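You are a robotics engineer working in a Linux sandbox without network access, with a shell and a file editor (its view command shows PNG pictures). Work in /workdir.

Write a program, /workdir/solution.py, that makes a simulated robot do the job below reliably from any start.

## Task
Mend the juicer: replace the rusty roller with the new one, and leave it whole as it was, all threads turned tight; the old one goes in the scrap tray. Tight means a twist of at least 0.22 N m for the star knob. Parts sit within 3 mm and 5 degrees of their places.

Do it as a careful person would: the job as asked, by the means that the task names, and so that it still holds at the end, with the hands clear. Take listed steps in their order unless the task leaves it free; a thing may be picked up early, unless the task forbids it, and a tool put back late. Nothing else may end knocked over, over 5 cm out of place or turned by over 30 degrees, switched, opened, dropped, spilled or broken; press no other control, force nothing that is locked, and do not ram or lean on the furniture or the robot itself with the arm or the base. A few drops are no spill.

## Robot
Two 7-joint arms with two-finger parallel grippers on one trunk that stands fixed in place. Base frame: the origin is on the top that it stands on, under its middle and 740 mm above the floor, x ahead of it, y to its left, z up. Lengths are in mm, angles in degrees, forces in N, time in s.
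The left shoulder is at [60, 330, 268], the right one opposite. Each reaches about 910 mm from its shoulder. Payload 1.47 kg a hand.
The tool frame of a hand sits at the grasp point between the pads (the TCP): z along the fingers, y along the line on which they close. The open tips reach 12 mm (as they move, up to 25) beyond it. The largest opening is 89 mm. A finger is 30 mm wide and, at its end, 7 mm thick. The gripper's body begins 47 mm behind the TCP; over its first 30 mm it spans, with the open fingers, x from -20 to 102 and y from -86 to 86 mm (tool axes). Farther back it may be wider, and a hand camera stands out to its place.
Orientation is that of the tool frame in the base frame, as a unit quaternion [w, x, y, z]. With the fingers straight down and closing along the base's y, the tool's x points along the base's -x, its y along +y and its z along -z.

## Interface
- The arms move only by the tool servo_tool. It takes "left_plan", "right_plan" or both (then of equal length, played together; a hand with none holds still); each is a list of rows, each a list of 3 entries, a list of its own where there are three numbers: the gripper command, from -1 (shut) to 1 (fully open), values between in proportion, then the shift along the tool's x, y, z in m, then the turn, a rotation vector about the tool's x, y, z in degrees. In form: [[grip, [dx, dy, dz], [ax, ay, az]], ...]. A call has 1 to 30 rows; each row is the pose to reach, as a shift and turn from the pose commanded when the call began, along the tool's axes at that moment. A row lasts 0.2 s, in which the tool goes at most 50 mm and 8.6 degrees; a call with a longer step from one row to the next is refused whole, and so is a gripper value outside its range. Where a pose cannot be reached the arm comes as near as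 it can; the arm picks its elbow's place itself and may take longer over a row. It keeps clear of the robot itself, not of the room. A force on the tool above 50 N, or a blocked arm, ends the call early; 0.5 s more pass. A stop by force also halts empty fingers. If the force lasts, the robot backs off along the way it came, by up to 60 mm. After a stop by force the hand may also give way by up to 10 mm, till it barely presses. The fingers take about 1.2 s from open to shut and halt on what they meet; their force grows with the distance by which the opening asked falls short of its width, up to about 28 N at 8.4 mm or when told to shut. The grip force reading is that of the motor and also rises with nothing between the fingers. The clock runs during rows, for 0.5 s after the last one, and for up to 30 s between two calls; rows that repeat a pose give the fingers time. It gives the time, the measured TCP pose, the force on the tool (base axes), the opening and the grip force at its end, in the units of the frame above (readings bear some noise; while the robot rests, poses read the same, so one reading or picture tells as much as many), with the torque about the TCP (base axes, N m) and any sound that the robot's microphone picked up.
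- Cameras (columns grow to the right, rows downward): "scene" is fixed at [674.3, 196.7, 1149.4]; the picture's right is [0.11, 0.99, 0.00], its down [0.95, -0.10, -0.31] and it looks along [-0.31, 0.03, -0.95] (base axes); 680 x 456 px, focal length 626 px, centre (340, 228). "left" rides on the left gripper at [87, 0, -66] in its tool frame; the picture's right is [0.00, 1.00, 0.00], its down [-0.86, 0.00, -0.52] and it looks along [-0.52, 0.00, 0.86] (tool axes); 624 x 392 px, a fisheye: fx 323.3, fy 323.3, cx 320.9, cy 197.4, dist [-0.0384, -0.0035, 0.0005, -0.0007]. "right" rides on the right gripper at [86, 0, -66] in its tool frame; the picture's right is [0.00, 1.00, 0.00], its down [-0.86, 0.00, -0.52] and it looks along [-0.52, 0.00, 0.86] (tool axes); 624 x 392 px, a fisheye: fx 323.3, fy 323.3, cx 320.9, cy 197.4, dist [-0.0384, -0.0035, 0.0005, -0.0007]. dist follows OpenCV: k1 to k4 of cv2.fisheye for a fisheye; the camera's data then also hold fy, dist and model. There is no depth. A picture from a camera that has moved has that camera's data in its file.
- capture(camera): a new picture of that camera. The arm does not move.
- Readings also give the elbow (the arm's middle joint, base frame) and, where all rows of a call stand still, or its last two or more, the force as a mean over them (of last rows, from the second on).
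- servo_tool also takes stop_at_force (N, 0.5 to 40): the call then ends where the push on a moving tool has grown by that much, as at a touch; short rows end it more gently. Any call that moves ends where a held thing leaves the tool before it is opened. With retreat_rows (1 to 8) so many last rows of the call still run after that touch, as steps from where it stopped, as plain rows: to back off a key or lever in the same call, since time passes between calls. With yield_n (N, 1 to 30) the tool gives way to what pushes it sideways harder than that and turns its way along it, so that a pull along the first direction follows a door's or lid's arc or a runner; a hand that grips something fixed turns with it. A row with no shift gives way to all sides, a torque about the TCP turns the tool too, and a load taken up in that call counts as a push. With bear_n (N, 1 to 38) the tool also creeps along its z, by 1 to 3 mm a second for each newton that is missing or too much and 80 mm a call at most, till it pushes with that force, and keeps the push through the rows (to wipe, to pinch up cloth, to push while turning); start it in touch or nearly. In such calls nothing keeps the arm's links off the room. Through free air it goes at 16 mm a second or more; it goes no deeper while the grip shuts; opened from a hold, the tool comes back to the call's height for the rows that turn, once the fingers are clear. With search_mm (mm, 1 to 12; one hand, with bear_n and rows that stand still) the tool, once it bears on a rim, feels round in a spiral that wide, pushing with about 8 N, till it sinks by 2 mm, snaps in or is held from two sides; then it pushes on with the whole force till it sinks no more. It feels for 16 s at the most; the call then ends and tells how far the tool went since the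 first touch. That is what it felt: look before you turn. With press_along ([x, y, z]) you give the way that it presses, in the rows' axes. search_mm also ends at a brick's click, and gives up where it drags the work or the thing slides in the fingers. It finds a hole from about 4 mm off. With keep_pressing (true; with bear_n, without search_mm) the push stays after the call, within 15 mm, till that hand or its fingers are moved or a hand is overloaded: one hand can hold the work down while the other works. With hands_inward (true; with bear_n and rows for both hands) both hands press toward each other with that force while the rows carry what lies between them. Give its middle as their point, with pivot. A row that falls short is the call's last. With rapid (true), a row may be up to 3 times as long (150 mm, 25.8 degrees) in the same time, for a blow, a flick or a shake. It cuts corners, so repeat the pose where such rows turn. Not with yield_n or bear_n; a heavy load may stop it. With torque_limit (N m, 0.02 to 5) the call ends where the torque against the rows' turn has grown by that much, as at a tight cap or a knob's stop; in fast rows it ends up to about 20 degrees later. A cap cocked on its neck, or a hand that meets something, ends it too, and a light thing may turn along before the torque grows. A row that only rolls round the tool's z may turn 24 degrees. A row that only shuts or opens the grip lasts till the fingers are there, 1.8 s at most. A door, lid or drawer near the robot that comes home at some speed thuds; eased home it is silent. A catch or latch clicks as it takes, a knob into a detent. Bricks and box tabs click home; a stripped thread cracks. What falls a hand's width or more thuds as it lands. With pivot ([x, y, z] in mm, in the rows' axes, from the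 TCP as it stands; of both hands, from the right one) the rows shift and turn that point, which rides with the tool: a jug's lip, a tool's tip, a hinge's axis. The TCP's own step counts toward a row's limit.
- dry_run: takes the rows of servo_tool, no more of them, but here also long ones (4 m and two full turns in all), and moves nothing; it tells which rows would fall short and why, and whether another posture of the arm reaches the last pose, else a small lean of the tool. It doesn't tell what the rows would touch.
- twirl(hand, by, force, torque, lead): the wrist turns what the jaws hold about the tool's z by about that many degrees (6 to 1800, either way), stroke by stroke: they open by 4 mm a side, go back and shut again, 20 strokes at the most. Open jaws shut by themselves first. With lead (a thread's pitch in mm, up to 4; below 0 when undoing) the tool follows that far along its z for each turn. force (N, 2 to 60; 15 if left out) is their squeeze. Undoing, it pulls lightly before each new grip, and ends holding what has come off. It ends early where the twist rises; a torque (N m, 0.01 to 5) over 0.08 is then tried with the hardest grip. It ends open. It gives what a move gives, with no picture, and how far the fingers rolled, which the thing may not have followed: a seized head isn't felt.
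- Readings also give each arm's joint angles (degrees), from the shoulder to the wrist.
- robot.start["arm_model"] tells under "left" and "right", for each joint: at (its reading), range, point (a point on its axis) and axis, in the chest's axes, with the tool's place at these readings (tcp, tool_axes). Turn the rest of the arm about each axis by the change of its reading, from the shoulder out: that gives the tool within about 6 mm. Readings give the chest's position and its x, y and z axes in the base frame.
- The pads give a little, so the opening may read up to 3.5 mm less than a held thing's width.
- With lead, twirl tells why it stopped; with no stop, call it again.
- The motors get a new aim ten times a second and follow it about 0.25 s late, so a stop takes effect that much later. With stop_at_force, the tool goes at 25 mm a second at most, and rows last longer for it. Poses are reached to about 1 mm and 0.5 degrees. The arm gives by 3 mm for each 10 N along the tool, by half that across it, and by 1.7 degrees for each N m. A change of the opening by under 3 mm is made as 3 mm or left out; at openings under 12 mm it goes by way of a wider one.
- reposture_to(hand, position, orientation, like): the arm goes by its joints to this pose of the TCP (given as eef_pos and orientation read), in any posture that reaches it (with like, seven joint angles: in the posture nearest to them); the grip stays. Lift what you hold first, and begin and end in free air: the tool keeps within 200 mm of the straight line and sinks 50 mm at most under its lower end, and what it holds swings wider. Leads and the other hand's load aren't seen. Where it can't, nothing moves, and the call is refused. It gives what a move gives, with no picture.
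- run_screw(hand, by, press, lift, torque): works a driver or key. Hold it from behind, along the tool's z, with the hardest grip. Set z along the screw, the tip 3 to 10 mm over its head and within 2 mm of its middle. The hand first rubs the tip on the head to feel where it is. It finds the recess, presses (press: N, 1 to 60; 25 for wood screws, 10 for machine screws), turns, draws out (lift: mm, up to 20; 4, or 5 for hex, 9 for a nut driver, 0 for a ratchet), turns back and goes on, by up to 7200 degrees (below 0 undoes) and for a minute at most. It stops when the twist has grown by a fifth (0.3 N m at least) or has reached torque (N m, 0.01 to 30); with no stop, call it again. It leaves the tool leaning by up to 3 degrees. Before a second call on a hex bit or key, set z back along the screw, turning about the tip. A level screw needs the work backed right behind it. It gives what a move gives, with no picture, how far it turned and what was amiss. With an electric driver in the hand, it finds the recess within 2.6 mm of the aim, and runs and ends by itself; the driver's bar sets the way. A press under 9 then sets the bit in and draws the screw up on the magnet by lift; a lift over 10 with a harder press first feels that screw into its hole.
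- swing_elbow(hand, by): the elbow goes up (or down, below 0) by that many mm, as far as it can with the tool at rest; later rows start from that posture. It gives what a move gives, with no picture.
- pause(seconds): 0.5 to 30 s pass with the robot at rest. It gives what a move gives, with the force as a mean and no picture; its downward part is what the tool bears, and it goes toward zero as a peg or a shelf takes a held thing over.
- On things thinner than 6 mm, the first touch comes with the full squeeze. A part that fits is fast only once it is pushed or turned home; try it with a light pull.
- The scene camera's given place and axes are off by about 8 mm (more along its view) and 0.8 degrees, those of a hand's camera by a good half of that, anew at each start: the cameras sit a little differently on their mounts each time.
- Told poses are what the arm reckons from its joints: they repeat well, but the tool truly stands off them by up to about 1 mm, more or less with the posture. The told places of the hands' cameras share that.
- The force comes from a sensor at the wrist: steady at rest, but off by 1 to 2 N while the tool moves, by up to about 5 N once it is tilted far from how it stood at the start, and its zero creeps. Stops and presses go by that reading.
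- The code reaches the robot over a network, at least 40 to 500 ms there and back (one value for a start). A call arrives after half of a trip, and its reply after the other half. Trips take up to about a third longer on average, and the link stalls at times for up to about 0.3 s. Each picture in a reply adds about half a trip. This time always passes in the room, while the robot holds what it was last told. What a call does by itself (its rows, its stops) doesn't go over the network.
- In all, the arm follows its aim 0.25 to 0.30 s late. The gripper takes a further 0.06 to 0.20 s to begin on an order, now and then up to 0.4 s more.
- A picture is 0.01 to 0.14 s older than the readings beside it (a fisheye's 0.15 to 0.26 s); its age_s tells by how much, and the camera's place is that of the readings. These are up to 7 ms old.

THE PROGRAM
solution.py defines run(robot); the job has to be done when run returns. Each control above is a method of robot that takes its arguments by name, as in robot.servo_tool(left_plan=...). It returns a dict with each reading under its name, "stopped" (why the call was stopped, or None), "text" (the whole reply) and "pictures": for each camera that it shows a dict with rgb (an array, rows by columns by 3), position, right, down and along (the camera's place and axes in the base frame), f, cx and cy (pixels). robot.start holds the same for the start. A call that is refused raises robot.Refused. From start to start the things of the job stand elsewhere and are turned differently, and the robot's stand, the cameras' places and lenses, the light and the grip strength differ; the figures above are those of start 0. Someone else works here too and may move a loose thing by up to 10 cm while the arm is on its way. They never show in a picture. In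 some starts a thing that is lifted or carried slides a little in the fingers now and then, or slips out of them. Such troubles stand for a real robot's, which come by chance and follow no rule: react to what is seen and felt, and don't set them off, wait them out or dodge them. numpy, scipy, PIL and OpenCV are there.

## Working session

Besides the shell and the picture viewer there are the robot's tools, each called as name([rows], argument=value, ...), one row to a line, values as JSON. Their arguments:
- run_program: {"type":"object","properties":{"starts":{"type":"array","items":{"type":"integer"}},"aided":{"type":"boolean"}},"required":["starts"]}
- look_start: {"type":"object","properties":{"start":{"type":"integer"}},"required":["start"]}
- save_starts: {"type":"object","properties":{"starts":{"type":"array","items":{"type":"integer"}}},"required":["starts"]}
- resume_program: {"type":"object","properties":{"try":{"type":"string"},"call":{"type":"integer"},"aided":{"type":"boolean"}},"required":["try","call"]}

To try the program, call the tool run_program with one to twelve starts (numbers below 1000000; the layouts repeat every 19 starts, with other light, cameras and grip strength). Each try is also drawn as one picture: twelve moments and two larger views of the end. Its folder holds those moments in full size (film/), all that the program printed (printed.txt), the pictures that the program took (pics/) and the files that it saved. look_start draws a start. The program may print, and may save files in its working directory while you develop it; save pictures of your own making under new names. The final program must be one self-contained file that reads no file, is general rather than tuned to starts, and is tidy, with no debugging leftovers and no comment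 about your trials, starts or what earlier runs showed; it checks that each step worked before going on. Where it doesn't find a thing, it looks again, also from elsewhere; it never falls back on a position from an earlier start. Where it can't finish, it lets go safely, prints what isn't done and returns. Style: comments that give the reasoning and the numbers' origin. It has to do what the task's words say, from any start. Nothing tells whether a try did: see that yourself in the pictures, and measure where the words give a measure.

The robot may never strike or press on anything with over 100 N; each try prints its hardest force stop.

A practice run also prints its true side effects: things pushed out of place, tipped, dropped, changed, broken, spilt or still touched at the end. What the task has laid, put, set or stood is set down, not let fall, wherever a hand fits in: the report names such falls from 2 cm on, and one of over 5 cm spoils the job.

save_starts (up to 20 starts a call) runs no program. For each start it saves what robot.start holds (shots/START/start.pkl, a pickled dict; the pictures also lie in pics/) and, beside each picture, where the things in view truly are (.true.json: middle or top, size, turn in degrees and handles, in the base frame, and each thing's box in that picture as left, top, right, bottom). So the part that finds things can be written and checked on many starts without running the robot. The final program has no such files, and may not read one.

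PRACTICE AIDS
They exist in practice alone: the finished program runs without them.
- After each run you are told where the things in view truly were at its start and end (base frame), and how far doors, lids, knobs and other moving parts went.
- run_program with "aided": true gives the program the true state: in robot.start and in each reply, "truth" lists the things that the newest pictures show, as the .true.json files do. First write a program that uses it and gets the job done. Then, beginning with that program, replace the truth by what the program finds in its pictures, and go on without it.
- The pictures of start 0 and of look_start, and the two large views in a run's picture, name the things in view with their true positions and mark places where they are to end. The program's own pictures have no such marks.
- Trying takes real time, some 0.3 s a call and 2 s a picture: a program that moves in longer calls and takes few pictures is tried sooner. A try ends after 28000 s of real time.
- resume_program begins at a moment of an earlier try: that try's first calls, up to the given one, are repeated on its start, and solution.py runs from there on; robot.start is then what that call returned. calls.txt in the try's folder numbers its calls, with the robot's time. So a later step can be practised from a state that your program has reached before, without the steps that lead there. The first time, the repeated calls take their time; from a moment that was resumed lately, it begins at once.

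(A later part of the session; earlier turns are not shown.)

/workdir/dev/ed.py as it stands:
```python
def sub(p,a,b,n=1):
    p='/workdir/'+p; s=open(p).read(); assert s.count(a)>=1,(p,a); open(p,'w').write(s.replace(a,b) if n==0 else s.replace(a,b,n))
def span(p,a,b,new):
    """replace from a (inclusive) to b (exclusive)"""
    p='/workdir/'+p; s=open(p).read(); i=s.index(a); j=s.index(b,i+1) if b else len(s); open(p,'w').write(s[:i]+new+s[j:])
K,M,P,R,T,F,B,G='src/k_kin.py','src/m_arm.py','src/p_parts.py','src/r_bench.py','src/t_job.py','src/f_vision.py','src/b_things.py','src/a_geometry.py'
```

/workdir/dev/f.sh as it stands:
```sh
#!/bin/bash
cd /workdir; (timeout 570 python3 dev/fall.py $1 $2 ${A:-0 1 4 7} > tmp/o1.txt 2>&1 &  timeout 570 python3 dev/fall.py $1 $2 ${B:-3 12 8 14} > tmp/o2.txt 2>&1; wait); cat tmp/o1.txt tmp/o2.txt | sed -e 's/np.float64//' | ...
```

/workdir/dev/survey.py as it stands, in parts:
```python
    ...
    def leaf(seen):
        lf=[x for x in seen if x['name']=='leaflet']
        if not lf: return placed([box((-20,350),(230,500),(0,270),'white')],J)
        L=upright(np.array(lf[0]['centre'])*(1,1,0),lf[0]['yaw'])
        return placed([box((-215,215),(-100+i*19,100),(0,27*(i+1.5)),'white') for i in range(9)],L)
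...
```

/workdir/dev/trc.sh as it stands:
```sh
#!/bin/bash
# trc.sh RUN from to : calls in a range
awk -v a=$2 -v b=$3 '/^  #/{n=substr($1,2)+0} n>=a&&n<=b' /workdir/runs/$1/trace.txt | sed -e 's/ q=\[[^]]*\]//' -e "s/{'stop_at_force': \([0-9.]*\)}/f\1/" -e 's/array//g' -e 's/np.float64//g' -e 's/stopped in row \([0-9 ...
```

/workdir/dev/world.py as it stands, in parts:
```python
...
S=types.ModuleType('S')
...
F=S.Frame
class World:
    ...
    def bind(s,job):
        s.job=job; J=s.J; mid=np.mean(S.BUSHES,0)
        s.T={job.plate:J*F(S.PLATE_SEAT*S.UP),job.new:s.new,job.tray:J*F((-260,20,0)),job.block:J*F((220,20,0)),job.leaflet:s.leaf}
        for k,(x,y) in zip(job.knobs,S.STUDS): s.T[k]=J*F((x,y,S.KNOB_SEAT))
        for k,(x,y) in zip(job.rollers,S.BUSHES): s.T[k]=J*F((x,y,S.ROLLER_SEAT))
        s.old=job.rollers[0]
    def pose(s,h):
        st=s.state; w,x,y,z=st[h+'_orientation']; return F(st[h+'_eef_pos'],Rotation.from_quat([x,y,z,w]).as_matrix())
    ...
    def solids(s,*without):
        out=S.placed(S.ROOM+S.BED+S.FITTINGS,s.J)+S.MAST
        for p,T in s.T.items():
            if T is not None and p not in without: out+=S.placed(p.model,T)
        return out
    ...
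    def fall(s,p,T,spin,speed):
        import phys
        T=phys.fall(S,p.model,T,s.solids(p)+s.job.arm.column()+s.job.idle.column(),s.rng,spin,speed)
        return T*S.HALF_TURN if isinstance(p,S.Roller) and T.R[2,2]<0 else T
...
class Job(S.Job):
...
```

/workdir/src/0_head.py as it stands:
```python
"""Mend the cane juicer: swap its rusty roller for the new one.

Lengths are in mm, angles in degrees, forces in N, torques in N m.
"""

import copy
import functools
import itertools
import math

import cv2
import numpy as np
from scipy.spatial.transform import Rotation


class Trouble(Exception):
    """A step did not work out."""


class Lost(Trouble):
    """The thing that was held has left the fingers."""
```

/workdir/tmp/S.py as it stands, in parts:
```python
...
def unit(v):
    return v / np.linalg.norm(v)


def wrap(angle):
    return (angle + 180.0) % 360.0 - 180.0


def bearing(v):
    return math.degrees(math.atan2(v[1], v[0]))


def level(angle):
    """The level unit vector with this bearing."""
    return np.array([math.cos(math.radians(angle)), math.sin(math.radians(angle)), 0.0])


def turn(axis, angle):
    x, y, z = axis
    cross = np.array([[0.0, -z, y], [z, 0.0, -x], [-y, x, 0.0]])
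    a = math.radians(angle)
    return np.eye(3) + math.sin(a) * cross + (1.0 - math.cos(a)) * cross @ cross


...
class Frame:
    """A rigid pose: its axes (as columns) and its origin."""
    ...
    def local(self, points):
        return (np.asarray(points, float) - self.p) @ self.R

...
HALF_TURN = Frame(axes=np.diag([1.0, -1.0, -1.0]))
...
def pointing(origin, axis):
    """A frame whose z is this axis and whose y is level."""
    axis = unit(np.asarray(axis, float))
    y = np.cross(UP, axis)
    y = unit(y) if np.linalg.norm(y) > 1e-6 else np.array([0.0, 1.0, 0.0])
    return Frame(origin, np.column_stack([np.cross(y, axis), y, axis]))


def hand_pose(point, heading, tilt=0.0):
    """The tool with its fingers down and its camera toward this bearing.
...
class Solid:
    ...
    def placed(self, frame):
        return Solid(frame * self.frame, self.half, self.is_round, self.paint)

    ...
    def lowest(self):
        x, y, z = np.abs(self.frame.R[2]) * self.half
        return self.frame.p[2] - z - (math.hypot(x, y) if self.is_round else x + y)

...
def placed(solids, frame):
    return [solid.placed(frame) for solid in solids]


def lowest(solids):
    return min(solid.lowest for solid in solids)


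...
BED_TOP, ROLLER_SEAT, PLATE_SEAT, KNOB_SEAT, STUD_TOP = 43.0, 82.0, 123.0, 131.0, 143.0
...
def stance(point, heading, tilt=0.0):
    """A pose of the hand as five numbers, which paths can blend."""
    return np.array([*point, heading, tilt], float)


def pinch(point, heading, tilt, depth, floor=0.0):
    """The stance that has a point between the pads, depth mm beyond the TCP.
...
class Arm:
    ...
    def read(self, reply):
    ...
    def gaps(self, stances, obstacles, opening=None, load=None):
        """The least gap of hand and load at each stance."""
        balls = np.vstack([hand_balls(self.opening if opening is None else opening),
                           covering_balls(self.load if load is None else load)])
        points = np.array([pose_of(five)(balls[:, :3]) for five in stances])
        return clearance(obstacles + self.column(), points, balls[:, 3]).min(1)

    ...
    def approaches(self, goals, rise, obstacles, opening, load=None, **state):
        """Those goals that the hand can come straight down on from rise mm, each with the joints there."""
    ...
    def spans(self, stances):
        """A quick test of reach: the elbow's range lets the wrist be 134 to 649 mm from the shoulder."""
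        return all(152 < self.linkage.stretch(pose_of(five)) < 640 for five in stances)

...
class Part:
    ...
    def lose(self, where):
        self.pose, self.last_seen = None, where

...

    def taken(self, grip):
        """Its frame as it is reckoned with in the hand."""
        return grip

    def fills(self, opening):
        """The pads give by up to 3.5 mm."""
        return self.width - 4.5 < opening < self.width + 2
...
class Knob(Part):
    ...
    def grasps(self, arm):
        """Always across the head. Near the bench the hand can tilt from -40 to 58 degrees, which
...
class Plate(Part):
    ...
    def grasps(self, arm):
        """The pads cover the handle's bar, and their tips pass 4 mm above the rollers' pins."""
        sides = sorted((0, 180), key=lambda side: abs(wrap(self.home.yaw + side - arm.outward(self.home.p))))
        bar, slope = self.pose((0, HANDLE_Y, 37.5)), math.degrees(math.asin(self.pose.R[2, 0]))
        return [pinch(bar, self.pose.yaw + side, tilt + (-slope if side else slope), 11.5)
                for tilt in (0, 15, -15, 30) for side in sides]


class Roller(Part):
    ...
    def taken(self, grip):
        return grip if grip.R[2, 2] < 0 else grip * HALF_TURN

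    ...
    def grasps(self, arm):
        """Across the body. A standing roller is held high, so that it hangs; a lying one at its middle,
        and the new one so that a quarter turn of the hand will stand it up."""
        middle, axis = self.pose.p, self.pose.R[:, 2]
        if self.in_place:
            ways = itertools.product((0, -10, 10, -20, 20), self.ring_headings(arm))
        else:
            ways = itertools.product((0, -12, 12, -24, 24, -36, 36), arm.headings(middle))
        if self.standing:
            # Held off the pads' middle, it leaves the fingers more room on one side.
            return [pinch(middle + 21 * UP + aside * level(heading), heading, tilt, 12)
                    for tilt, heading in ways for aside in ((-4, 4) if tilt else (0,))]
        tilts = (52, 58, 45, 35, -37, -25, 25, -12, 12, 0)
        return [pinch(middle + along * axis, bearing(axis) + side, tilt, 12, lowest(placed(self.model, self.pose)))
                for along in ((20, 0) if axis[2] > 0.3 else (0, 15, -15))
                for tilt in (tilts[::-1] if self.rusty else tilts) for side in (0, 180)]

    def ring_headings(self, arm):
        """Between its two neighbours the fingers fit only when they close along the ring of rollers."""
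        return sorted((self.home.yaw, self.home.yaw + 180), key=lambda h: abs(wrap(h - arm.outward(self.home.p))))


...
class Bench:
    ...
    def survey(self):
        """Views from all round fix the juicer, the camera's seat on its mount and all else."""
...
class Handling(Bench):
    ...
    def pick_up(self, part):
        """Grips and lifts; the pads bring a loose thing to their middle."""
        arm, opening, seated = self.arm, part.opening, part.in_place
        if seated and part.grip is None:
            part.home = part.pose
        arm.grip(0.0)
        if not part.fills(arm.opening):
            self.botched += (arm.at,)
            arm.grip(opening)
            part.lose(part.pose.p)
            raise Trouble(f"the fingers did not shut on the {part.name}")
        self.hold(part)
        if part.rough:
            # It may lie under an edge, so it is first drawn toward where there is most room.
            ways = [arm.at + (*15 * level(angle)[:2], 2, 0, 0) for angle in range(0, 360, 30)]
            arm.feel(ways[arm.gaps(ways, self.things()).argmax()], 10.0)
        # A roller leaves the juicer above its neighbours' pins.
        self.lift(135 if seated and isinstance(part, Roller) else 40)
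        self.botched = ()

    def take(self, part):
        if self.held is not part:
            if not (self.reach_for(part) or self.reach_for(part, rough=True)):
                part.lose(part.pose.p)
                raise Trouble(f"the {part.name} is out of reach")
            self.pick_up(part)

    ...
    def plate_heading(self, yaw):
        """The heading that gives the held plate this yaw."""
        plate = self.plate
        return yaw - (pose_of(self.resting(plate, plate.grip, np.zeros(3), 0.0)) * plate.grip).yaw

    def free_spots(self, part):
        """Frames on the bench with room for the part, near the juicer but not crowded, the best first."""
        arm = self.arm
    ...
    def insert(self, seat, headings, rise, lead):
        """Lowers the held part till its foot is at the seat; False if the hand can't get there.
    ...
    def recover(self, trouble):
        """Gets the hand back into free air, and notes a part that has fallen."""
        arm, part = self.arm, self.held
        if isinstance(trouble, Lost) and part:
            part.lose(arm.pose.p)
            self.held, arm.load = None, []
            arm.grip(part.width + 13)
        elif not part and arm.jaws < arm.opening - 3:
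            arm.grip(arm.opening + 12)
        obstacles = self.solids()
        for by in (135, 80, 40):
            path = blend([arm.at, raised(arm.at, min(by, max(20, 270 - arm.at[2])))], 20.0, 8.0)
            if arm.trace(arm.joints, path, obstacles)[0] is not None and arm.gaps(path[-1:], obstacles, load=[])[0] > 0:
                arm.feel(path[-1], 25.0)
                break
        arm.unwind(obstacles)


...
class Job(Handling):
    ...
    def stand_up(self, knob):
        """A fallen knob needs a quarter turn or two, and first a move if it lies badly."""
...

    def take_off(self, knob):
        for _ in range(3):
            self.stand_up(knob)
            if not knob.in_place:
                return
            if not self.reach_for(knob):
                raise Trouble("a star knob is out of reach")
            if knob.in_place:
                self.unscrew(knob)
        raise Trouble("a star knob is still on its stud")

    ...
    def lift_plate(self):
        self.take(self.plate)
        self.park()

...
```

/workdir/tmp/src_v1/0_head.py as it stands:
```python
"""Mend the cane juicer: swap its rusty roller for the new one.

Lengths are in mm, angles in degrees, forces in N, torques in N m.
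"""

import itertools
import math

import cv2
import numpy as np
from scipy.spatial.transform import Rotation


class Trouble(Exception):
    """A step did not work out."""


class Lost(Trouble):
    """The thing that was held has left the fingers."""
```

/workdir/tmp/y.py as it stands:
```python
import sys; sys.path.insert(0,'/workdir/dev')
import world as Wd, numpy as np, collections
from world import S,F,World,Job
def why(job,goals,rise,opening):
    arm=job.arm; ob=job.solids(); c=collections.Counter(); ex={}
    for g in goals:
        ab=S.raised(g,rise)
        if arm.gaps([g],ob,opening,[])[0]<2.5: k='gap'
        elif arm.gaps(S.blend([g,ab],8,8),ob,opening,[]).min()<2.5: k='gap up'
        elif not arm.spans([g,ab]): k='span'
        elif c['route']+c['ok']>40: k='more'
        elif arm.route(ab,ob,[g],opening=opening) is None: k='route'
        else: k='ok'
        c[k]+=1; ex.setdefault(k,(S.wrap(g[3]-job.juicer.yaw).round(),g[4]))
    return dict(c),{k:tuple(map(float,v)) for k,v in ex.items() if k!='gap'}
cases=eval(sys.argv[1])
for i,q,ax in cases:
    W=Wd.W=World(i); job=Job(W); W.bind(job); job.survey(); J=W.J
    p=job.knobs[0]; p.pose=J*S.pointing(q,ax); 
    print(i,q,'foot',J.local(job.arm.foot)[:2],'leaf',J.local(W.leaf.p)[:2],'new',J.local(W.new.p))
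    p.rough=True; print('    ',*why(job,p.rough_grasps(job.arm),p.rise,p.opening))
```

```bash
cd /workdir && for r in 013_start13:69 014_start0:162 019_start9:462 020_start0:329 020_start2:258 021_start18:442; do d=${r%:*}; n=${r#*:}; echo $d; W=400 dev/trc.sh $d $((n-9)) $n | grep '#' | grep -v "capture\|reposture\|dry" | tail -4 | sed -e 's/ T=\[[^]]*\]//' -e 's/STOP.*//' | cut -c1-150; grep -m1 '^juicer' runs/$d/trace.txt | cut -c1-50; done
```

```text
013_start13
 #64 t=160.4 mend/unscrew/move l n=3 p=[369.7 313.3 166.8] h=-138.1 ti=0.0 F=[-0.1 -0.3 0.2] op=43.1 gf=0.0
 #65 t=165.0 mend/unscrew/roll l n=16 p=[369.6 313.9 170.2] h=132.2 ti=0.3 F=[ 0.46 2.12 -0.36] op=34.1 gf=27.9
 #67 t=167.6 mend/unscrew/lift/feel l n=7 f18.0 p=[369.9 313.9 196.3] h=131.8 ti=0.1 F=[-0.19 -0.22 -0.03] op=34.1 gf=27.4
 #69 t=172.1 unscrew/park/travel/move l n=18 p=[283.2 423.4 167.9] h=22.8 ti=0.3 F=[ 0.1 -0.2 0.1] op=0.0 gf=14.4 
juicer [310.73 253.88   0.  ] -135.05078946711635 
014_start0
 #157 t=361.2 mend/scrap/close_on/grip l n=1 p=[386.2 282.8 114.8] h=15.1 ti=0.3 F=[ 0.03 -0.02 0.49] op=43.7 gf=28.0
 #159 t=366.4 mend/scrap/lift/feel l n=20 f18.0 p=[386.4 282.9 215. ] h=15.1 ti=0.3 F=[ 0.2 -0.1 -5.1] op=43.7 gf=28.1
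 #160 t=369.0 mend/scrap/lift/feel l n=9 f18.0 p=[386.1 282.8 250.1] h=15.1 ti=0.3 F=[ 0.04 -0.41 -4.73] op=43.7 gf=28.4
 #162 t=373.3 lay_in_tray/look_down_on/travel/move l n=20 p=[232.3 70.2 269.8] h=-66.5 ti=-0.1 F=[ 0.1 -0.4 0.2] op=20.0 gf=1.1 
juicer [359.82 275.58   0.  ] 44.991373573697516 0
019_start9
 #458 t=771.0 take/reach_for/descend/feel r n=8 f5.0 p=[ 257.5 -518.1 49.2] h=-45.4 ti=-0.0 F=[-0.12 0.01 -0.01] op=35.6 gf=0.1
 #459 t=772.4 refit_plate/take/pick_up/grip r n=1 p=[ 257.5 -518. 49.3] h=-45.4 ti=-0.0 F=[0.06 0.17 0.2 ] op=14.0 gf=27.8
 #460 t=775.1 take/pick_up/lift/feel r n=10 f18.0 p=[ 258.3 -517.9 89.3] h=-45.4 ti=-0.0 F=[-0.26 0.17 -4.4 ] op=14.0 gf=27.8
 #462 t=778.4 insert/go_above/travel/move r n=20 p=[ 282.1 -435.9 216.9] h=-45.4 ti=-0.1 F=[-0.3 0.4 -0.3] op=0.0 gf=22.4 
juicer [ 311.05 -325.16    0.  ] -45.0653628198750
020_start0
 #325 t=610.5 take/reach_for/descend/feel l n=8 f5.0 p=[483.1 151.8 49.3] h=45.2 ti=-0.1 F=[-0.25 -0.41 0.04] op=35.6 gf=0.1
 #326 t=612.3 refit_plate/take/pick_up/grip l n=1 p=[483. 152. 49.3] h=44.7 ti=-0.1 F=[-0.34 -0.15 0.16] op=14.0 gf=27.4
 #327 t=615.0 take/pick_up/lift/feel l n=10 f18.0 p=[482.9 152.3 89.2] h=44.7 ti=-0.1 F=[-0.19 -0.32 -4.35] op=14.0 gf=28.2
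 #329 t=616.8 insert/go_above/travel/move l n=20 p=[483.1 151.9 145. ] h=44.6 ti=-0.1 F=[ 0.1 -0.3 -0.1] op=0.0 gf=22.5 
juicer [359.69 275.6    0.  ] 44.99208178307463 0.
020_start2
 #254 t=501.8 take/reach_for/descend/feel l n=8 f5.0 p=[381.1 126.7 29.8] h=-32.3 ti=-0.1 F=[ 0.23 0.12 -0.31] op=48.4 gf=0.1
 #255 t=503.2 put_on/take/pick_up/grip l n=1 p=[381.2 126.6 30. ] h=-32.3 ti=0.0 F=[ 0.13 0.11 -0.07] op=34.0 gf=27.9
 #256 t=505.8 take/pick_up/lift/feel l n=10 f18.0 p=[381.3 127.5 70.2] h=-32.3 ti=0.0 F=[ 0.2 0.02 -0.83] op=34.0 gf=28.1
 #258 t=508.6 insert/go_above/travel/move l n=20 p=[377.1 183. 214.8] h=-23.7 ti=0.2 F=[ 0.2 0.2 -0.3] op=0.0 gf=13.8 
juicer [311.1  254.44   0.  ] -135.01886097890076 
021_start18
 #438 t=783.4 take/reach_for/descend/feel l n=8 f5.0 p=[315.9 575.5 49.4] h=44.9 ti=-0.1 F=[ 0.01 0.04 -0.63] op=36.0 gf=0.0
 #439 t=784.8 refit_plate/take/pick_up/grip l n=1 p=[315.9 575.5 49.4] h=44.9 ti=-0.1 F=[-0.04 0. -0.4 ] op=13.9 gf=27.8
 #440 t=787.4 take/pick_up/lift/feel l n=10 f18.0 p=[316. 576.1 89.3] h=44.9 ti=-0.3 F=[-0.45 0.03 -4.89] op=13.9 gf=28.3
 #442 t=790.1 go_above/travel/move/move l n=20 p=[309.4 544.2 217.9] h=44.9 ti=0.0 F=[-0.2 0. -0.8] op=0.0 gf=22.5 
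juicer [241.25 254.69   0.  ] -134.9593769946373 0
```

```bash
cd /workdir && cat > tmp/p1.py <<'E'
import sys; sys.path.insert(0,'/workdir/dev')
import world as Wd, numpy as np
from world import S,F,World,Job
W=Wd.W=World(4); job=Job(W); W.bind(job); J=W.J
for k in job.knobs: W.T[k]=None
W.T[job.new]=None; p=job.plate
for ang in (0,180,90,-90,-135,-160,20):
    out=[]
    for d in range(10,240,10):
        r=''
        for t in range(3):
            T=W.fall(p,J*F(d*S.level(ang)+168*S.UP),0.15,0.03); R=J.R.T@T.R; z=T.p[2]
            r+='U' if R[2,2]<0.1 else 'r' if abs(R[2,1])>0.3 else 'p' if abs(R[2,0])>0.3 else '^' if z>100 else '.'
        out.append(r)
    print(f'{ang:5d}',' '.join(out))
E
python3 tmp/p1.py
```

```text
    0 ^^^ ^^^ ^^^ ^^^ ^^^ ^^^ ^rU rUr rrp pUp rrr ppr ppr rpp rpr pUr .U. ... ... ... ... ... ...
  180 ^^^ ^^^ ^^^ ^^^ ^^^ rrr rrr UUU UrU UrU rpU r.r r.r rr. ..r ..r r.r .r. ... ... ... ... ...
   90 ^^^ U^^ UUU UUU UUU UUU UUU UUU UrU rrr .r. ... ... ... ... ... ... ... ... ... ... ... ...
  -90 ^^^ ^^^ UUU UUU UUU UUU UUU UUU UUU r.r ..r ... ... ... ... ... ... ... ... ... ... ... ...
 -135 ^^^ ^^^ Ur^ UUU UUU UUU UUU UUU rUr rrr rrr UUU UUr Ur. U.r U.U Ur. U.. UUU .Ur UUU rUr pU.
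 -160 ^^^ ^^^ ^^^ ^^^ ^rr rUr UUU UUU rUU rrr UUU UUU UUU UUU UUU rrr rrr rrr rrr rrr rrr rrr rrr
   20 ^^^ ^^^ ^^r rrr rrr rrr rrr rrr rrr r.. rUr UrU Urr rrr rrr rrr rrr Urr rrr r.. .r. rr. rr.WARNING: Nan, Inf or huge value in QACC at DOF 4. The simulation is unstable. Time = 0.6310.
```

```bash
cd /workdir && cat > dev/risk.py <<'E'
"""how much of the plate's way would leave it upside down (U) or rolled (r) if it fell there"""
import sys; sys.path.insert(0,'/workdir/dev')
import world as Wd, numpy as np
from world import S,F,World,Job
tot=np.zeros(3)
for i in map(int,sys.argv[1:]):
    W=Wd.W=World(i); job=Job(W); W.bind(job); job.survey(); J=W.J; p=job.plate
    for k in job.knobs: job.take_off(k)
    rec=[]
    def due(d):
        if W.held is p: rec.append((W.T[p],d))
    W.due=due; job.lift_plate(); spot=W.T[p]; L=dict(U=0,r=0,all=0); s=''
    for T,d in rec:
        L['all']+=d
        if d>6 and np.linalg.norm(J.local(T.p)[:2])>8:
            for t in range(2):
                R=J.R.T@W.fall(p,T,0.15,0.03).R; c='U' if R[2,2]<0.1 else 'r' if abs(R[2,1])>0.45 else '.'
                if c in L: L[c]+=d/2
            s+=c
    print(i,'foot',J.local(job.arm.foot)[:2].round(),'leaf',J.local(W.leaf.p)[:2].round(),'new',J.local(W.new.p)[:2].round(),'spot',J.local(spot.p)[:2].round(),round(S.wrap(spot.yaw-J.yaw)),{k:round(v) for k,v in L.items()},s,flush=True); tot+=list(L.values())
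print(tot)
E
(python3 dev/risk.py 0 1 2 3 4 5 6 7 8 9 > tmp/o1.txt 2>&1 & python3 dev/risk.py 10 11 12 13 14 15 16 17 18 > tmp/o2.txt 2>&1; wait); cat tmp/o1.txt tmp/o2.txt | grep -v "^$\|WARN" | tr -s ' '
```

```text
0 foot [-174. 251.] leaf [111. 238.] new [293. -33.] spot [ -0. -180.] 0 {'U': 54, 'r': 9, 'all': 383} .UUU............
1 foot [ 74. -181.] leaf [-69. 225.] new [ 209. -155.] spot [-200. -180.] 0 {'U': 67, 'r': 48, 'all': 472} .UUUUrr.............
2 foot [ 125. -231.] leaf [-11. 241.] new [319. 27.] spot [-140. -180.] 0 {'U': 67, 'r': 19, 'all': 431} .UUUr.............
3 foot [-175. 201.] leaf [-29. 308.] new [-21. 187.] spot [ -0. -180.] 0 {'U': 54, 'r': 9, 'all': 383} .UUU............
4 foot [-175. -181.] leaf [ 69. 297.] new [107. 129.] spot [ 100. -180.] 0 {'U': 52, 'r': 34, 'all': 409} .UUUrr............
5 foot [-175. -181.] leaf [ -0. 290.] new [136. 38.] spot [ 100. -180.] 0 {'U': 60, 'r': 26, 'all': 409} .UUUrr............
6 foot [-175. -181.] leaf [106. 273.] new [ 233. -113.] spot [ 40. 140.] 0 {'U': 64, 'r': 9, 'all': 348} .UUrU.........
7 foot [ 74. -181.] leaf [ 10. 247.] new [216. 137.] spot [-200. -180.] 0 {'U': 58, 'r': 38, 'all': 472} .UUUUr..............
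8 foot [-175. -181.] leaf [ 60. 207.] new [223. 139.] spot [ 100. -180.] 0 {'U': 69, 'r': 17, 'all': 409} .UUUUr............
9 foot [-175. -181.] leaf [ -1. 275.] new [315. -49.] spot [ 100. -180.] 0 {'U': 69, 'r': 17, 'all': 409} .UUUUr............
[ 612. 227. 4125.6]
10 foot [-175. -181.] leaf [-34. 227.] new [339. -66.] spot [ 100. -180.] 0 {'U': 69, 'r': 17, 'all': 409} .UUUUr............
11 foot [-175. -181.] leaf [-122. 198.] new [ 148. -152.] spot [-360. 160.] 0 {'U': 0, 'r': 136, 'all': 597} .rrrrr...rrr..............
12 foot [ 125. -231.] leaf [-69. 263.] new [248. -98.] spot [-140. -180.] 0 {'U': 66, 'r': 28, 'all': 431} .UUUUr............
13 foot [ 124. -231.] leaf [ 52. 220.] new [161. 44.] spot [-140. -180.] 0 {'U': 67, 'r': 19, 'all': 431} .UUUr.............
14 foot [-175. -181.] leaf [-19. 265.] new [ -8. -136.] spot [ 60. 160.] 0 {'U': 60, 'r': 9, 'all': 373} .UUUU...........
15 foot [ 74. -181.] leaf [ 16. 248.] new [ 45. 108.] spot [-200. -180.] 0 {'U': 58, 'r': 48, 'all': 472} .rUUrrr.............
16 foot [ 74. -181.] leaf [-124. 264.] new [ 16. 102.] spot [-200. -180.] 0 {'U': 67, 'r': 48, 'all': 472} .UUUUrr.............
17 foot [ 124. -231.] leaf [-106. 228.] new [165. -67.] spot [-140. -180.] 0 {'U': 66, 'r': 19, 'all': 431} .UUUr.............
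18 foot [ 74. -181.] leaf [-18. 230.] new [ -32. -122.] spot [ -0. 140.] 0 {'U': 70, 'r': 0, 'all': 343} .UUUU.........
[ 522.7 323.9 3959.9]
```

```bash
cd /workdir && cat > tmp/y2.py <<'E'
import sys; sys.path.insert(0,'/workdir/dev')
import world as Wd, numpy as np, collections, itertools
from world import S,F,World,Job
cases=[(1,(52,-83,22),(.9,-.5,0)),(1,(3.1,-92.5,32.4),(.4,.8,.3)),(4,(-216.2,-.9,39),(.8,-.5,.4)),(3,(-85.5,156.7,22),(.1,1,0)),(3,(-140.4,65.1,22),(-.2,-1,0)),(3,(-144.9,75.7,34.7),(.5,-.8,.4)),(3,(-51.3,115.4,22),(.3,-1,0)),(3,(-21.9,107.6,32.7),(.2,-.9,.3)),(12,(-8.7,-68.5,22),(1,-.2,0)),(14,(-324.1,32.5,40.7),(-.3,.9,.4)),(14,(-225.5,-61,22),(-1,.1,0)),(14,(-113,-90.1,22),(-.5,.9,0)),(14,(-118.9,-90.4,22),(0,-1,0)),(14,(-137.8,55.6,35.4),(-.4,-.8,.4)),(1,(106.8,-98.1,22),(-.7,.7,0)),(1,(-1.4,-114.5,22),(.6,.8,0)),(1,(18.2,-75.9,22),(.9,.3,0)),(1,(38,-86.9,22),(-.9,.3,0))]
jobs={}
def count(job,goals,opening,rise=50):
    arm=job.arm; ob=job.solids(); goals=[g for g,x in zip(goals,arm.gaps(goals,ob,opening,[])) if x>=2.5]; sp=[g for g in goals if arm.spans([g])]
    return f'{len(goals)}/{len(sp)}/{len(list(itertools.islice(arm.approaches(sp[:60],rise,ob,opening),3)))}'
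for i,q,ax in cases:
    if i not in jobs:
        W=Wd.W=World(i); job=Job(W); W.bind(job); job.survey()
        for k in job.knobs: k.pose=None
        job.plate.pose=None; jobs[i]=(W,job)
    W,job=jobs[i]; p=job.old; p.pose=W.J*S.pointing(q,ax); m,a=p.pose.p,p.pose.R[:,2]; b=S.bearing(a)
    T=(0,15,-15,30,-30,45,-38,58); fl=S.lowest(S.placed(p.model,p.pose))
    body=[S.pinch(m+al*a,b+s+sk,t,17,fl) for al in (0,15,-15,30,-30,40,-40) for t in T for s in (0,180) for sk in (0,15,-15)]
    pin=[S.stance(m+e*55*a-S.hand_pose((0,0,0),b+s+sk,t)((x,0,z)),b+s+sk,t) for e in (1,-1) for t in T for s in (0,180) for sk in (0,25,-25,50,-50) for x,z in ((0,17),(9,19),(-9,19))]
    print(i,q,ax,'body',count(job,body,54),'pin',count(job,pin,30),flush=True)
E
python3 tmp/y2.py
```

```text
1 (52, -83, 22) (0.9, -0.5, 0) body 0/0/0 pin 0/0/0
1 (3.1, -92.5, 32.4) (0.4, 0.8, 0.3) body 6/2/0 pin 0/0/0
4 (-216.2, -0.9, 39) (0.8, -0.5, 0.4) body 69/23/3 pin 23/8/3
3 (-85.5, 156.7, 22) (0.1, 1, 0) body 8/0/0 pin 2/0/0
3 (-140.4, 65.1, 22) (-0.2, -1, 0) body 4/2/1 pin 0/0/0
3 (-144.9, 75.7, 34.7) (0.5, -0.8, 0.4) body 0/0/0 pin 8/0/0
3 (-51.3, 115.4, 22) (0.3, -1, 0) body 4/0/0 pin 0/0/0
3 (-21.9, 107.6, 32.7) (0.2, -0.9, 0.3) body 1/0/0 pin 0/0/0
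12 (-8.7, -68.5, 22) (1, -0.2, 0) body 0/0/0 pin 8/0/0
14 (-324.1, 32.5, 40.7) (-0.3, 0.9, 0.4) body 27/17/3 pin 29/27/3
14 (-225.5, -61, 22) (-1, 0.1, 0) body 0/0/0 pin 4/1/1
14 (-113, -90.1, 22) (-0.5, 0.9, 0) body 9/1/1 pin 0/0/0
14 (-118.9, -90.4, 22) (0, -1, 0) body 3/0/0 pin 0/0/0
14 (-137.8, 55.6, 35.4) (-0.4, -0.8, 0.4) body 21/5/3 pin 24/9/3
1 (106.8, -98.1, 22) (-0.7, 0.7, 0) body 0/0/0 pin 0/0/0
1 (-1.4, -114.5, 22) (0.6, 0.8, 0) body 19/14/3 pin 9/3/2
1 (18.2, -75.9, 22) (0.9, 0.3, 0) body 14/10/3 pin 9/5/3
1 (38, -86.9, 22) (-0.9, 0.3, 0) body 1/0/0 pin 0/0/0
```

```bash
cd /workdir && cat > tmp/e.py <<'E'
import sys; sys.path.insert(0,'/workdir/dev')
from ed import *
span(P,'''        tilts = (52, 58, 45''','''    def ring_headings''','''        # In a tight place it is taken a little askew, off its middle, and with less of the pads.
        tilts, floor = (52, 58, 45, 35, -37, -25, 25, -12, 12, 0), lowest(placed(self.model, self.pose))
        return [pinch(middle + along * axis, bearing(axis) + side + skew, tilt, 17 if skew else 12, floor)
                for skew in (0, 7, -7, 18, -18) for along in ((20, 0) if axis[2] > 0.3 else (0, 18, -18))
                for tilt in (tilts[::-1] if self.rusty else tilts) for side in (0, 180)]

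''')
sub(P,'''    def taken(self, grip):
        return grip if grip.R[2, 2] < 0 else grip * HALF_TURN
''','''    def taken(self, grip):
        """Gripped across the body, it turns till it lies flat against the pads."""
        grip = grip if grip.R[2, 2] < 0 else grip * HALF_TURN
        skew = 0.0 if self.rough else math.degrees(math.asin(grip.R[1, 2]))
        return Frame(grip.p, turn(unit(np.cross((0, 1, 0), grip.R[:, 2])), skew) @ grip.R)
''')
sub('src/0_head.py','''class Lost(Trouble):''','''class Stuck(Trouble):
    """No grasp can be had on a part where it lies."""

    def __init__(self, part):
        super().__init__(f"the {part.name} is out of reach")
        self.part = part


class Lost(Trouble):''')
sub(T,'''                part.lose(part.pose.p)
                raise Trouble(f"the {part.name} is out of reach")
''','''                raise Stuck(part)
''')
sub(T,'''        elif not part and arm.jaws''','''        elif isinstance(trouble, Stuck) and not part:
            trouble.part.lose(trouble.part.pose.p)
        elif not part and arm.jaws''')
sub(T,'''    def take_off(self, knob):
        for _ in range(3):
            self.stand_up(knob)
''','''    def gather(self, knob):
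        """A knob that lies out of reach on the bench can wait; there may be more room round it later."""
        try:
            self.stand_up(knob)
        except Stuck:
            if knob.pose.p[2] > BED_TOP:
                raise

    def take_off(self, knob):
        for _ in range(3):
            self.gather(knob)
''')
sub(T,'''        plate = self.plate
        self.take(plate)
        if not self.insert''','''        plate = self.plate
        for knob in self.knobs if self.held is not plate else ():
            self.gather(knob)
        self.take(plate)
        if not self.insert''')
E
python3 tmp/e.py; time A="0 1 4" B="3 12 14" dev/f.sh 3 15
```

```text
1 2 [-588. 506.4 22. ] [0.8 0.6 0. ] FAILED the rusty roller was not found t=1332 cpu=42 tr=9 
1 12 [ 52. -83. 22.] [ 0.9 -0.5 0. ] FAILED the rusty roller is out of reach t=380 cpu=7 tr=9 
1 13 [ 3.1 -92.5 32.4] [0.4 0.8 0.3] FAILED the rusty roller is out of reach t=343 cpu=7 tr=9 
4 1 [-143.5 -46.6 22. ] [0.3 1. 0. ] ok t=166 cpu=3 tr=0 ((-2.7), 'hand reach_for/go_above/travel/move/play') 
4 10 [-216.2 -0.9 39. ] [ 0.8 -0.5 0.4] FAILED the rusty roller is out of reach t=354 cpu=6 tr=9 
failed 4 of 45
3 10 [-140.4 65.1 22.1] [-0.2 -1. 0. ] FAILED the rusty roller is out of reach t=365 cpu=7 tr=9 
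3 11 [-144.9 75.7 34.7] [ 0.5 -0.8 0.4] FAILED the rusty roller is out of reach t=362 cpu=6 tr=9 
3 12 [-51.3 115.4 22. ] [ 0.3 -1. 0. ] FAILED the rusty roller is out of reach t=407 cpu=7 tr=9 
3 14 [-21.9 107.6 32.7] [ 0.2 -0.9 0.3] FAILED the rusty roller is out of reach t=415 cpu=8 tr=9 
12 4 [ -8.7 -68.5 22. ] [ 1. -0.2 0. ] FAILED the rusty roller is out of reach t=339 cpu=8 tr=9 
14 2 [-324.1 32.5 40.7] [-0.3 0.9 0.4] FAILED the rusty roller is out of reach t=327 cpu=7 tr=9 
14 3 [-225.5 -61. 22. ] [-1. 0.1 0. ] FAILED the rusty roller is out of reach t=350 cpu=7 tr=9 
14 4 [-113. -90.1 22.1] [-0.5 0.9 0. ] FAILED the rusty roller is out of reach t=400 cpu=6 tr=9 
14 7 [-118.9 -90.4 22.1] [ 0. -1. 0.] FAILED the rusty roller is out of reach t=398 cpu=7 tr=9 
14 12 [-137.8 55.6 35.4] [-0.4 -0.8 0.4] FAILED the rusty roller is out of reach t=353 cpu=7 tr=9 
failed 10 of 45
real	2m39.407s
user	5m4.193s
sys	0m0.192s
```

```bash
cd /workdir && cat > tmp/y3.py <<'E'
src=open('/workdir/tmp/y2.py').read(); exec(src[:src.index('for i,q,ax in cases')])
src=open('/workdir/tmp/y.py').read(); exec(src[src.index('def why'):src.index('cases=eval')])
for i,q,ax in [cases[k] for k in (2,4,9,11,13,15,16)]:
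    if i not in jobs:
        W=Wd.W=World(i); job=Job(W); W.bind(job); job.survey()
        for k in job.knobs: k.pose=None
        job.plate.pose=None; jobs[i]=(W,job)
    W,job=jobs[i]; p=job.old; p.pose=W.J*S.pointing(q,ax)
    print(i,q,ax,*why(job,p.grasps(job.arm),80,57)); print('     ',why(job,p.grasps(job.arm),50,54)[0])
E
python3 tmp/y3.py
```

```text
4 (-216.2, -0.9, 39) (0.8, -0.5, 0.4) {'gap': 184, 'span': 16} {'span': (-25.0, 0.0)}
      {'gap': 177, 'span': 16, 'ok': 7}
3 (-140.4, 65.1, 22) (-0.2, -1, 0) {'gap': 300} {}
      {'gap': 300}
14 (-324.1, 32.5, 40.7) (-0.3, 0.9, 0.4) {'gap': 177, 'span': 18, 'ok': 2, 'gap up': 3} {'span': (108.0, 25.0), 'ok': (-79.0, 58.0), 'gap up': (-79.0, 58.0)}
      {'gap': 180, 'span': 18, 'ok': 2}
14 (-113, -90.1, 22) (-0.5, 0.9, 0) {'gap': 282, 'gap up': 9, 'span': 9} {'gap up': (-61.0, 12.0), 'span': (-61.0, 25.0)}
      {'gap': 282, 'span': 18}
14 (-137.8, 55.6, 35.4) (-0.4, -0.8, 0.4) {'gap': 200} {}
      {'gap': 200}
1 (-1.4, -114.5, 22) (0.6, 0.8, 0) {'gap': 294, 'route': 4, 'span': 2} {'route': (46.0, 45.0), 'span': (-134.0, -37.0)}
      {'gap': 291, 'ok': 3, 'route': 4, 'span': 2}
1 (18.2, -75.9, 22) (0.9, 0.3, 0) {'gap': 300} {}
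      {'gap': 298, 'ok': 2}
```

```bash
cd /workdir && wc -l src/*.py && cat src/0_head.py src/a_geometry.py src/b_things.py
```

```text
    31 src/0_head.py
   172 src/a_geometry.py
    77 src/b_things.py
   277 src/f_vision.py
    69 src/k_kin.py
   395 src/m_arm.py
   266 src/p_parts.py
   215 src/r_bench.py
   619 src/t_job.py
  2121 total
"""Mend the cane juicer: swap its rusty roller for the new one.

Lengths are in mm, angles in degrees, forces in N, torques in N m.
"""

import copy
import functools
import itertools
import math

import cv2
import numpy as np
from scipy.spatial.transform import Rotation


class Trouble(Exception):
    """A step did not work out."""


class Stuck(Trouble):
    """No grasp can be had on a part where it lies."""

    def __init__(self, part):
        super().__init__(f"the {part.name} is out of reach")
        self.part = part


class Lost(Trouble):
    """The thing that was held has left the fingers."""


# ---------------------------------------------------------------------------
# Geometry
# ---------------------------------------------------------------------------

UP = np.array([0.0, 0.0, 1.0])


def unit(v):
    return v / np.linalg.norm(v)


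def wrap(angle):
    return (angle + 180.0) % 360.0 - 180.0


def bearing(v):
    return math.degrees(math.atan2(v[1], v[0]))


def level(angle):
    """The level unit vector with this bearing."""
    return np.array([math.cos(math.radians(angle)), math.sin(math.radians(angle)), 0.0])


def turn(axis, angle):
    x, y, z = axis
    cross = np.array([[0.0, -z, y], [z, 0.0, -x], [-y, x, 0.0]])
    a = math.radians(angle)
    return np.eye(3) + math.sin(a) * cross + (1.0 - math.cos(a)) * cross @ cross


def turn_vector(matrix):
    return Rotation.from_matrix(matrix).as_rotvec(degrees=True)


class Frame:
    """A rigid pose: its axes (as columns) and its origin."""

    def __init__(self, origin=(0.0, 0.0, 0.0), axes=None):
        self.p = np.array(origin, float)
        self.R = np.eye(3) if axes is None else np.array(axes, float)

    def __call__(self, points):
        return np.asarray(points, float) @ self.R.T + self.p

    def __mul__(self, other):
        return Frame(self(other.p), self.R @ other.R)

    def local(self, points):
        return (np.asarray(points, float) - self.p) @ self.R

    def inverse(self):
        return Frame(-self.R.T @ self.p, self.R.T)

    def shifted(self, by):
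        return Frame(self.p + by, self.R)

    def nudged(self, six):
        """Shifted by six[:3] mm and turned by six[3:] degrees, in its own axes."""
        return self * Frame(six[:3], Rotation.from_rotvec(six[3:], degrees=True).as_matrix())

    @property
    def yaw(self):
        return bearing(self.R[:, 0])


HALF_TURN = Frame(axes=np.diag([1.0, -1.0, -1.0]))


def upright(origin, yaw=0.0):
    return Frame(origin, turn(UP, yaw))


def pointing(origin, axis):
    """A frame whose z is this axis and whose y is level."""
    axis = unit(np.asarray(axis, float))
    y = np.cross(UP, axis)
    y = unit(y) if np.linalg.norm(y) > 1e-6 else np.array([0.0, 1.0, 0.0])
    return Frame(origin, np.column_stack([np.cross(y, axis), y, axis]))


def hand_pose(point, heading, tilt=0.0):
    """The tool with its fingers down and its camera toward this bearing.

    A tilt about the closing line raises the camera's side.
    """
    x = level(heading)
    axes = np.column_stack([x, np.cross(-UP, x), -UP])
    return Frame(point, axes @ turn((0.0, 1.0, 0.0), tilt))


def heading_of(pose):
    return bearing(np.cross(pose.R[:, 1], -UP))


def tilt_of(pose):
    return math.degrees(math.atan2(pose.R[:, 2] @ level(heading_of(pose)), -pose.R[2, 2]))


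class Solid:
    """A box, or a cylinder along its own z, with the name of its paint."""

    def __init__(self, frame, half, is_round, paint):
        self.frame, self.half = frame, np.array(half, float)
        self.is_round, self.paint = is_round, paint

    def placed(self, frame):
        return Solid(frame * self.frame, self.half, self.is_round, self.paint)

    @property
    def lowest(self):
        x, y, z = np.abs(self.frame.R[2]) * self.half
        return self.frame.p[2] - z - (math.hypot(x, y) if self.is_round else x + y)

    def distance(self, points):
        """How far the points lie outside the surface (below zero inside)."""
        q = np.abs(self.frame.local(points))
        if self.is_round:
            q = np.stack([np.hypot(q[..., 0], q[..., 1]), q[..., 2]], -1) - self.half[1:]
        else:
            q = q - self.half
        return np.linalg.norm(np.maximum(q, 0.0), axis=-1) + np.minimum(q.max(-1), 0.0)

    def depth(self, eye, rays):
        """How far each unit ray from the eye goes till it enters (inf for a miss)."""
        out = np.full(len(rays), np.inf)
        to = self.frame.p - eye
        slack = to @ to - self.half @ self.half
        near = np.flatnonzero(rays @ to > math.sqrt(slack)) if slack > 0 else np.arange(len(rays))
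        o, d = self.frame.local(eye), rays[near] @ self.frame.R + 1e-9
        first, second = (-self.half - o) / d, (self.half - o) / d
        enter, leave = np.minimum(first, second).max(1), np.maximum(first, second).min(1)
        if self.is_round:
            a, b = (d[:, :2] ** 2).sum(1), d[:, :2] @ o[:2]
            square = b * b - a * (o[:2] @ o[:2] - self.half[0] ** 2)
            root = np.sqrt(np.maximum(square, 0.0))
            enter = np.maximum(enter, (-b - root) / a)
            leave = np.where(square > 0, np.minimum(leave, (root - b) / a), -1.0)
        hit = (enter < leave) & (leave > 0)
        out[near[hit]] = np.maximum(enter[hit], 0.0)
        return out


def box(xs, ys, zs, paint):
    spans = np.array([xs, ys, zs], float)
    return Solid(Frame(spans.mean(1)), np.ptp(spans, axis=1) / 2, False, paint)


def post(x, y, radius, zs, paint):
    return Solid(Frame((x, y, np.mean(zs))), (radius, radius, np.ptp(zs) / 2), True, paint)


def rod(a, b, radius, paint):
    a, b = np.asarray(a, float), np.asarray(b, float)
    half = (radius, radius, np.linalg.norm(b - a) / 2)
    return Solid(pointing((a + b) / 2, b - a), half, True, paint)


def placed(solids, frame):
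    return [solid.placed(frame) for solid in solids]


def lowest(solids):
    return min(solid.lowest for solid in solids)


def clearance(solids, points, radii=0.0):
    """For each ball, the gap to the nearest of the solids."""
    gaps = np.full(np.shape(points)[:-1], 1e4)
    for solid in solids:
        gaps = np.minimum(gaps, solid.distance(points))
    return gaps - radii


# ---------------------------------------------------------------------------
# The things, as measured in calibrated pictures and by touch
# ---------------------------------------------------------------------------

# The juicer's frame lies on the bench midway between the studs, x along the
# machine and y away from the label. Edges of the paint "unsure" aren't fitted.
STUDS = ((-84.0, 0.0), (84.0, 0.0))
BUSHES = ((23.5, -13.6), (-23.5, -13.6), (0.0, 27.1))
BED_TOP, ROLLER_SEAT, PLATE_SEAT, KNOB_SEAT, STUD_TOP = 43.0, 82.0, 123.0, 131.0, 143.0

BED = [box((-100, 100), (-43, 56), (35, BED_TOP), "green"),
       box((-110, -60), (-49.5, 62.5), (0, 35), "brown"),
       box((60, 110), (-49.5, 62.5), (0, 35), "brown")]
BED += [post(x, y, 10.5, (BED_TOP, BED_TOP + 0.1), "brass") for x, y in BUSHES]
BED += [post(x, y, 7, (BED_TOP, BED_TOP + 0.2), "unsure") for x, y in BUSHES]
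FITTINGS = [box((-60, 60), (-43, 56), (0, 35), "unsure"), box((-134, 134), (-5, 18), (0, 3), "unsure")]
FITTINGS += [post(x, y, 9, (BED_TOP, PLATE_SEAT), "unsure") for x, y in STUDS]
FITTINGS += [post(x, y, 4, (PLATE_SEAT, STUD_TOP), "unsure") for x, y in STUDS]

# The plate's frame is on its underside, between the stud holes.
HANDLE_Y = 6.5
PLATE = [box((-100, 100), (-43, 56), (0, 8), "green"),
         box((-33, 33), (HANDLE_Y - 6.5, HANDLE_Y + 6.5), (32, 43), "black"),
         box((-31.5, -22.5), (HANDLE_Y - 5.5, HANDLE_Y + 5.5), (8, 32), "black"),
         box((22.5, 31.5), (HANDLE_Y - 5.5, HANDLE_Y + 5.5), (8, 32), "black")]
PLATE_MARKS = [box((-45.2, 45.2), (-40.7, -27.4), (8, 8.1), "paper")]
PLATE_MARKS += [post(x, y, 10.5, (8, 8.1), "brass") for x, y in BUSHES]
PLATE_MARKS += [post(x, y, 7, (8, 8.2), "unsure") for x, y in BUSHES]

# The knob's frame is under its sleeve, KNOB_GRIP below the TCP of a hand that
# turns it. Its thread is six turns of 1 mm.
KNOB_GRIP, THREAD = 30.0, 6.0
KNOB = [post(0, 0, 17.5, (14.5, 27), "black"), post(0, 0, 9, (0, 14.5), "brass")]
STAR = [post(0, 0, 15.4, (14.5, 26.6), "black"), KNOB[1]]
STAR += [post(*10.3 * level(angle)[:2], 7.1, (14.5, 25.9), "black") for angle in range(30, 360, 60)]

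PIN = 23.0  # how far a roller's pins stand out of its body


def roller(side="unsure", ends="unsure"):
    """A roller about its middle, z along its axis."""
    return [post(0, 0, 22, (-39, 39), side), post(0, 0, 6, (-62, 62), side),
            post(0, 0, 21.9, (-39.1, 39.1), ends)]


TRAY = [box((-90, 90), (-55, 55), (0, 4), "blue")]
TRAY += [box((x - 1.5, x + 1.5), (-55, 55), (0, 36), "blue") for x in (-88.5, 88.5)]
TRAY += [box((-90, 90), (y - 1.5, y + 1.5), (0, 36), "blue") for y in (-53.5, 53.5)]

# The block with a hole, in which a roller can stand.
BLOCK_TOP = 26.0
BLOCK = [box((-30, 30), (-30, 30), (0, BLOCK_TOP), "brown"), post(0, 0, 8, (26, 26.1), "hole"),
         box((-54, 54), (-11, 11), (0, 3), "unsure")]

# The leaflet's frame is the middle of its front edge; it leans back over its foot.
LEAFLET = [box((-210, 210), (0, 297), (-2, 0), "paper").placed(Frame(axes=turn((1, 0, 0), 63))),
           box((-210, 210), (2, 193), (0, 2), "unsure"), box((-210, 210), (135, 193), (0, 200), "unsure")]

# Heights from which to look for a fallen thing: on the block, the bed, the plate, the pins.
FLOORS = (22.0, BED_TOP, 80.0, 110.0, KNOB_SEAT, STUD_TOP + 2)

# The mast between the two arms, in the base frame.
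MAST = [post(0, 0, 50, (0, 92), "unsure"), box((-125, 73), (-28, 28), (90, 106), "unsure"),
        rod((-8, 0, 100), (-190, 0, 800), 24, "unsure")]

# The juicer is screwed to its bench, so the walls, the canes that are racked on one
# and the wall shelf with its brackets have their places in the juicer's frame.
BENCH = ((-700, 700), (-325, 535))
ROOM = [box(*BENCH, (-40, 0), "wood"),
        box((-1000, 1500), (550, 700), (-100, 1500), "unsure"),
        box((-1000, -875), (-1000, 700), (-100, 1500), "unsure"),
        box((-875, -780), (-1000, -270), (-100, 1500), "unsure"),
        box((-470, 440), (410, 550), (670, 715), "unsure"),
        box((-365, -325), (410, 550), (570, 715), "unsure"),
        box((300, 340), (410, 550), (570, 715), "unsure")]
```

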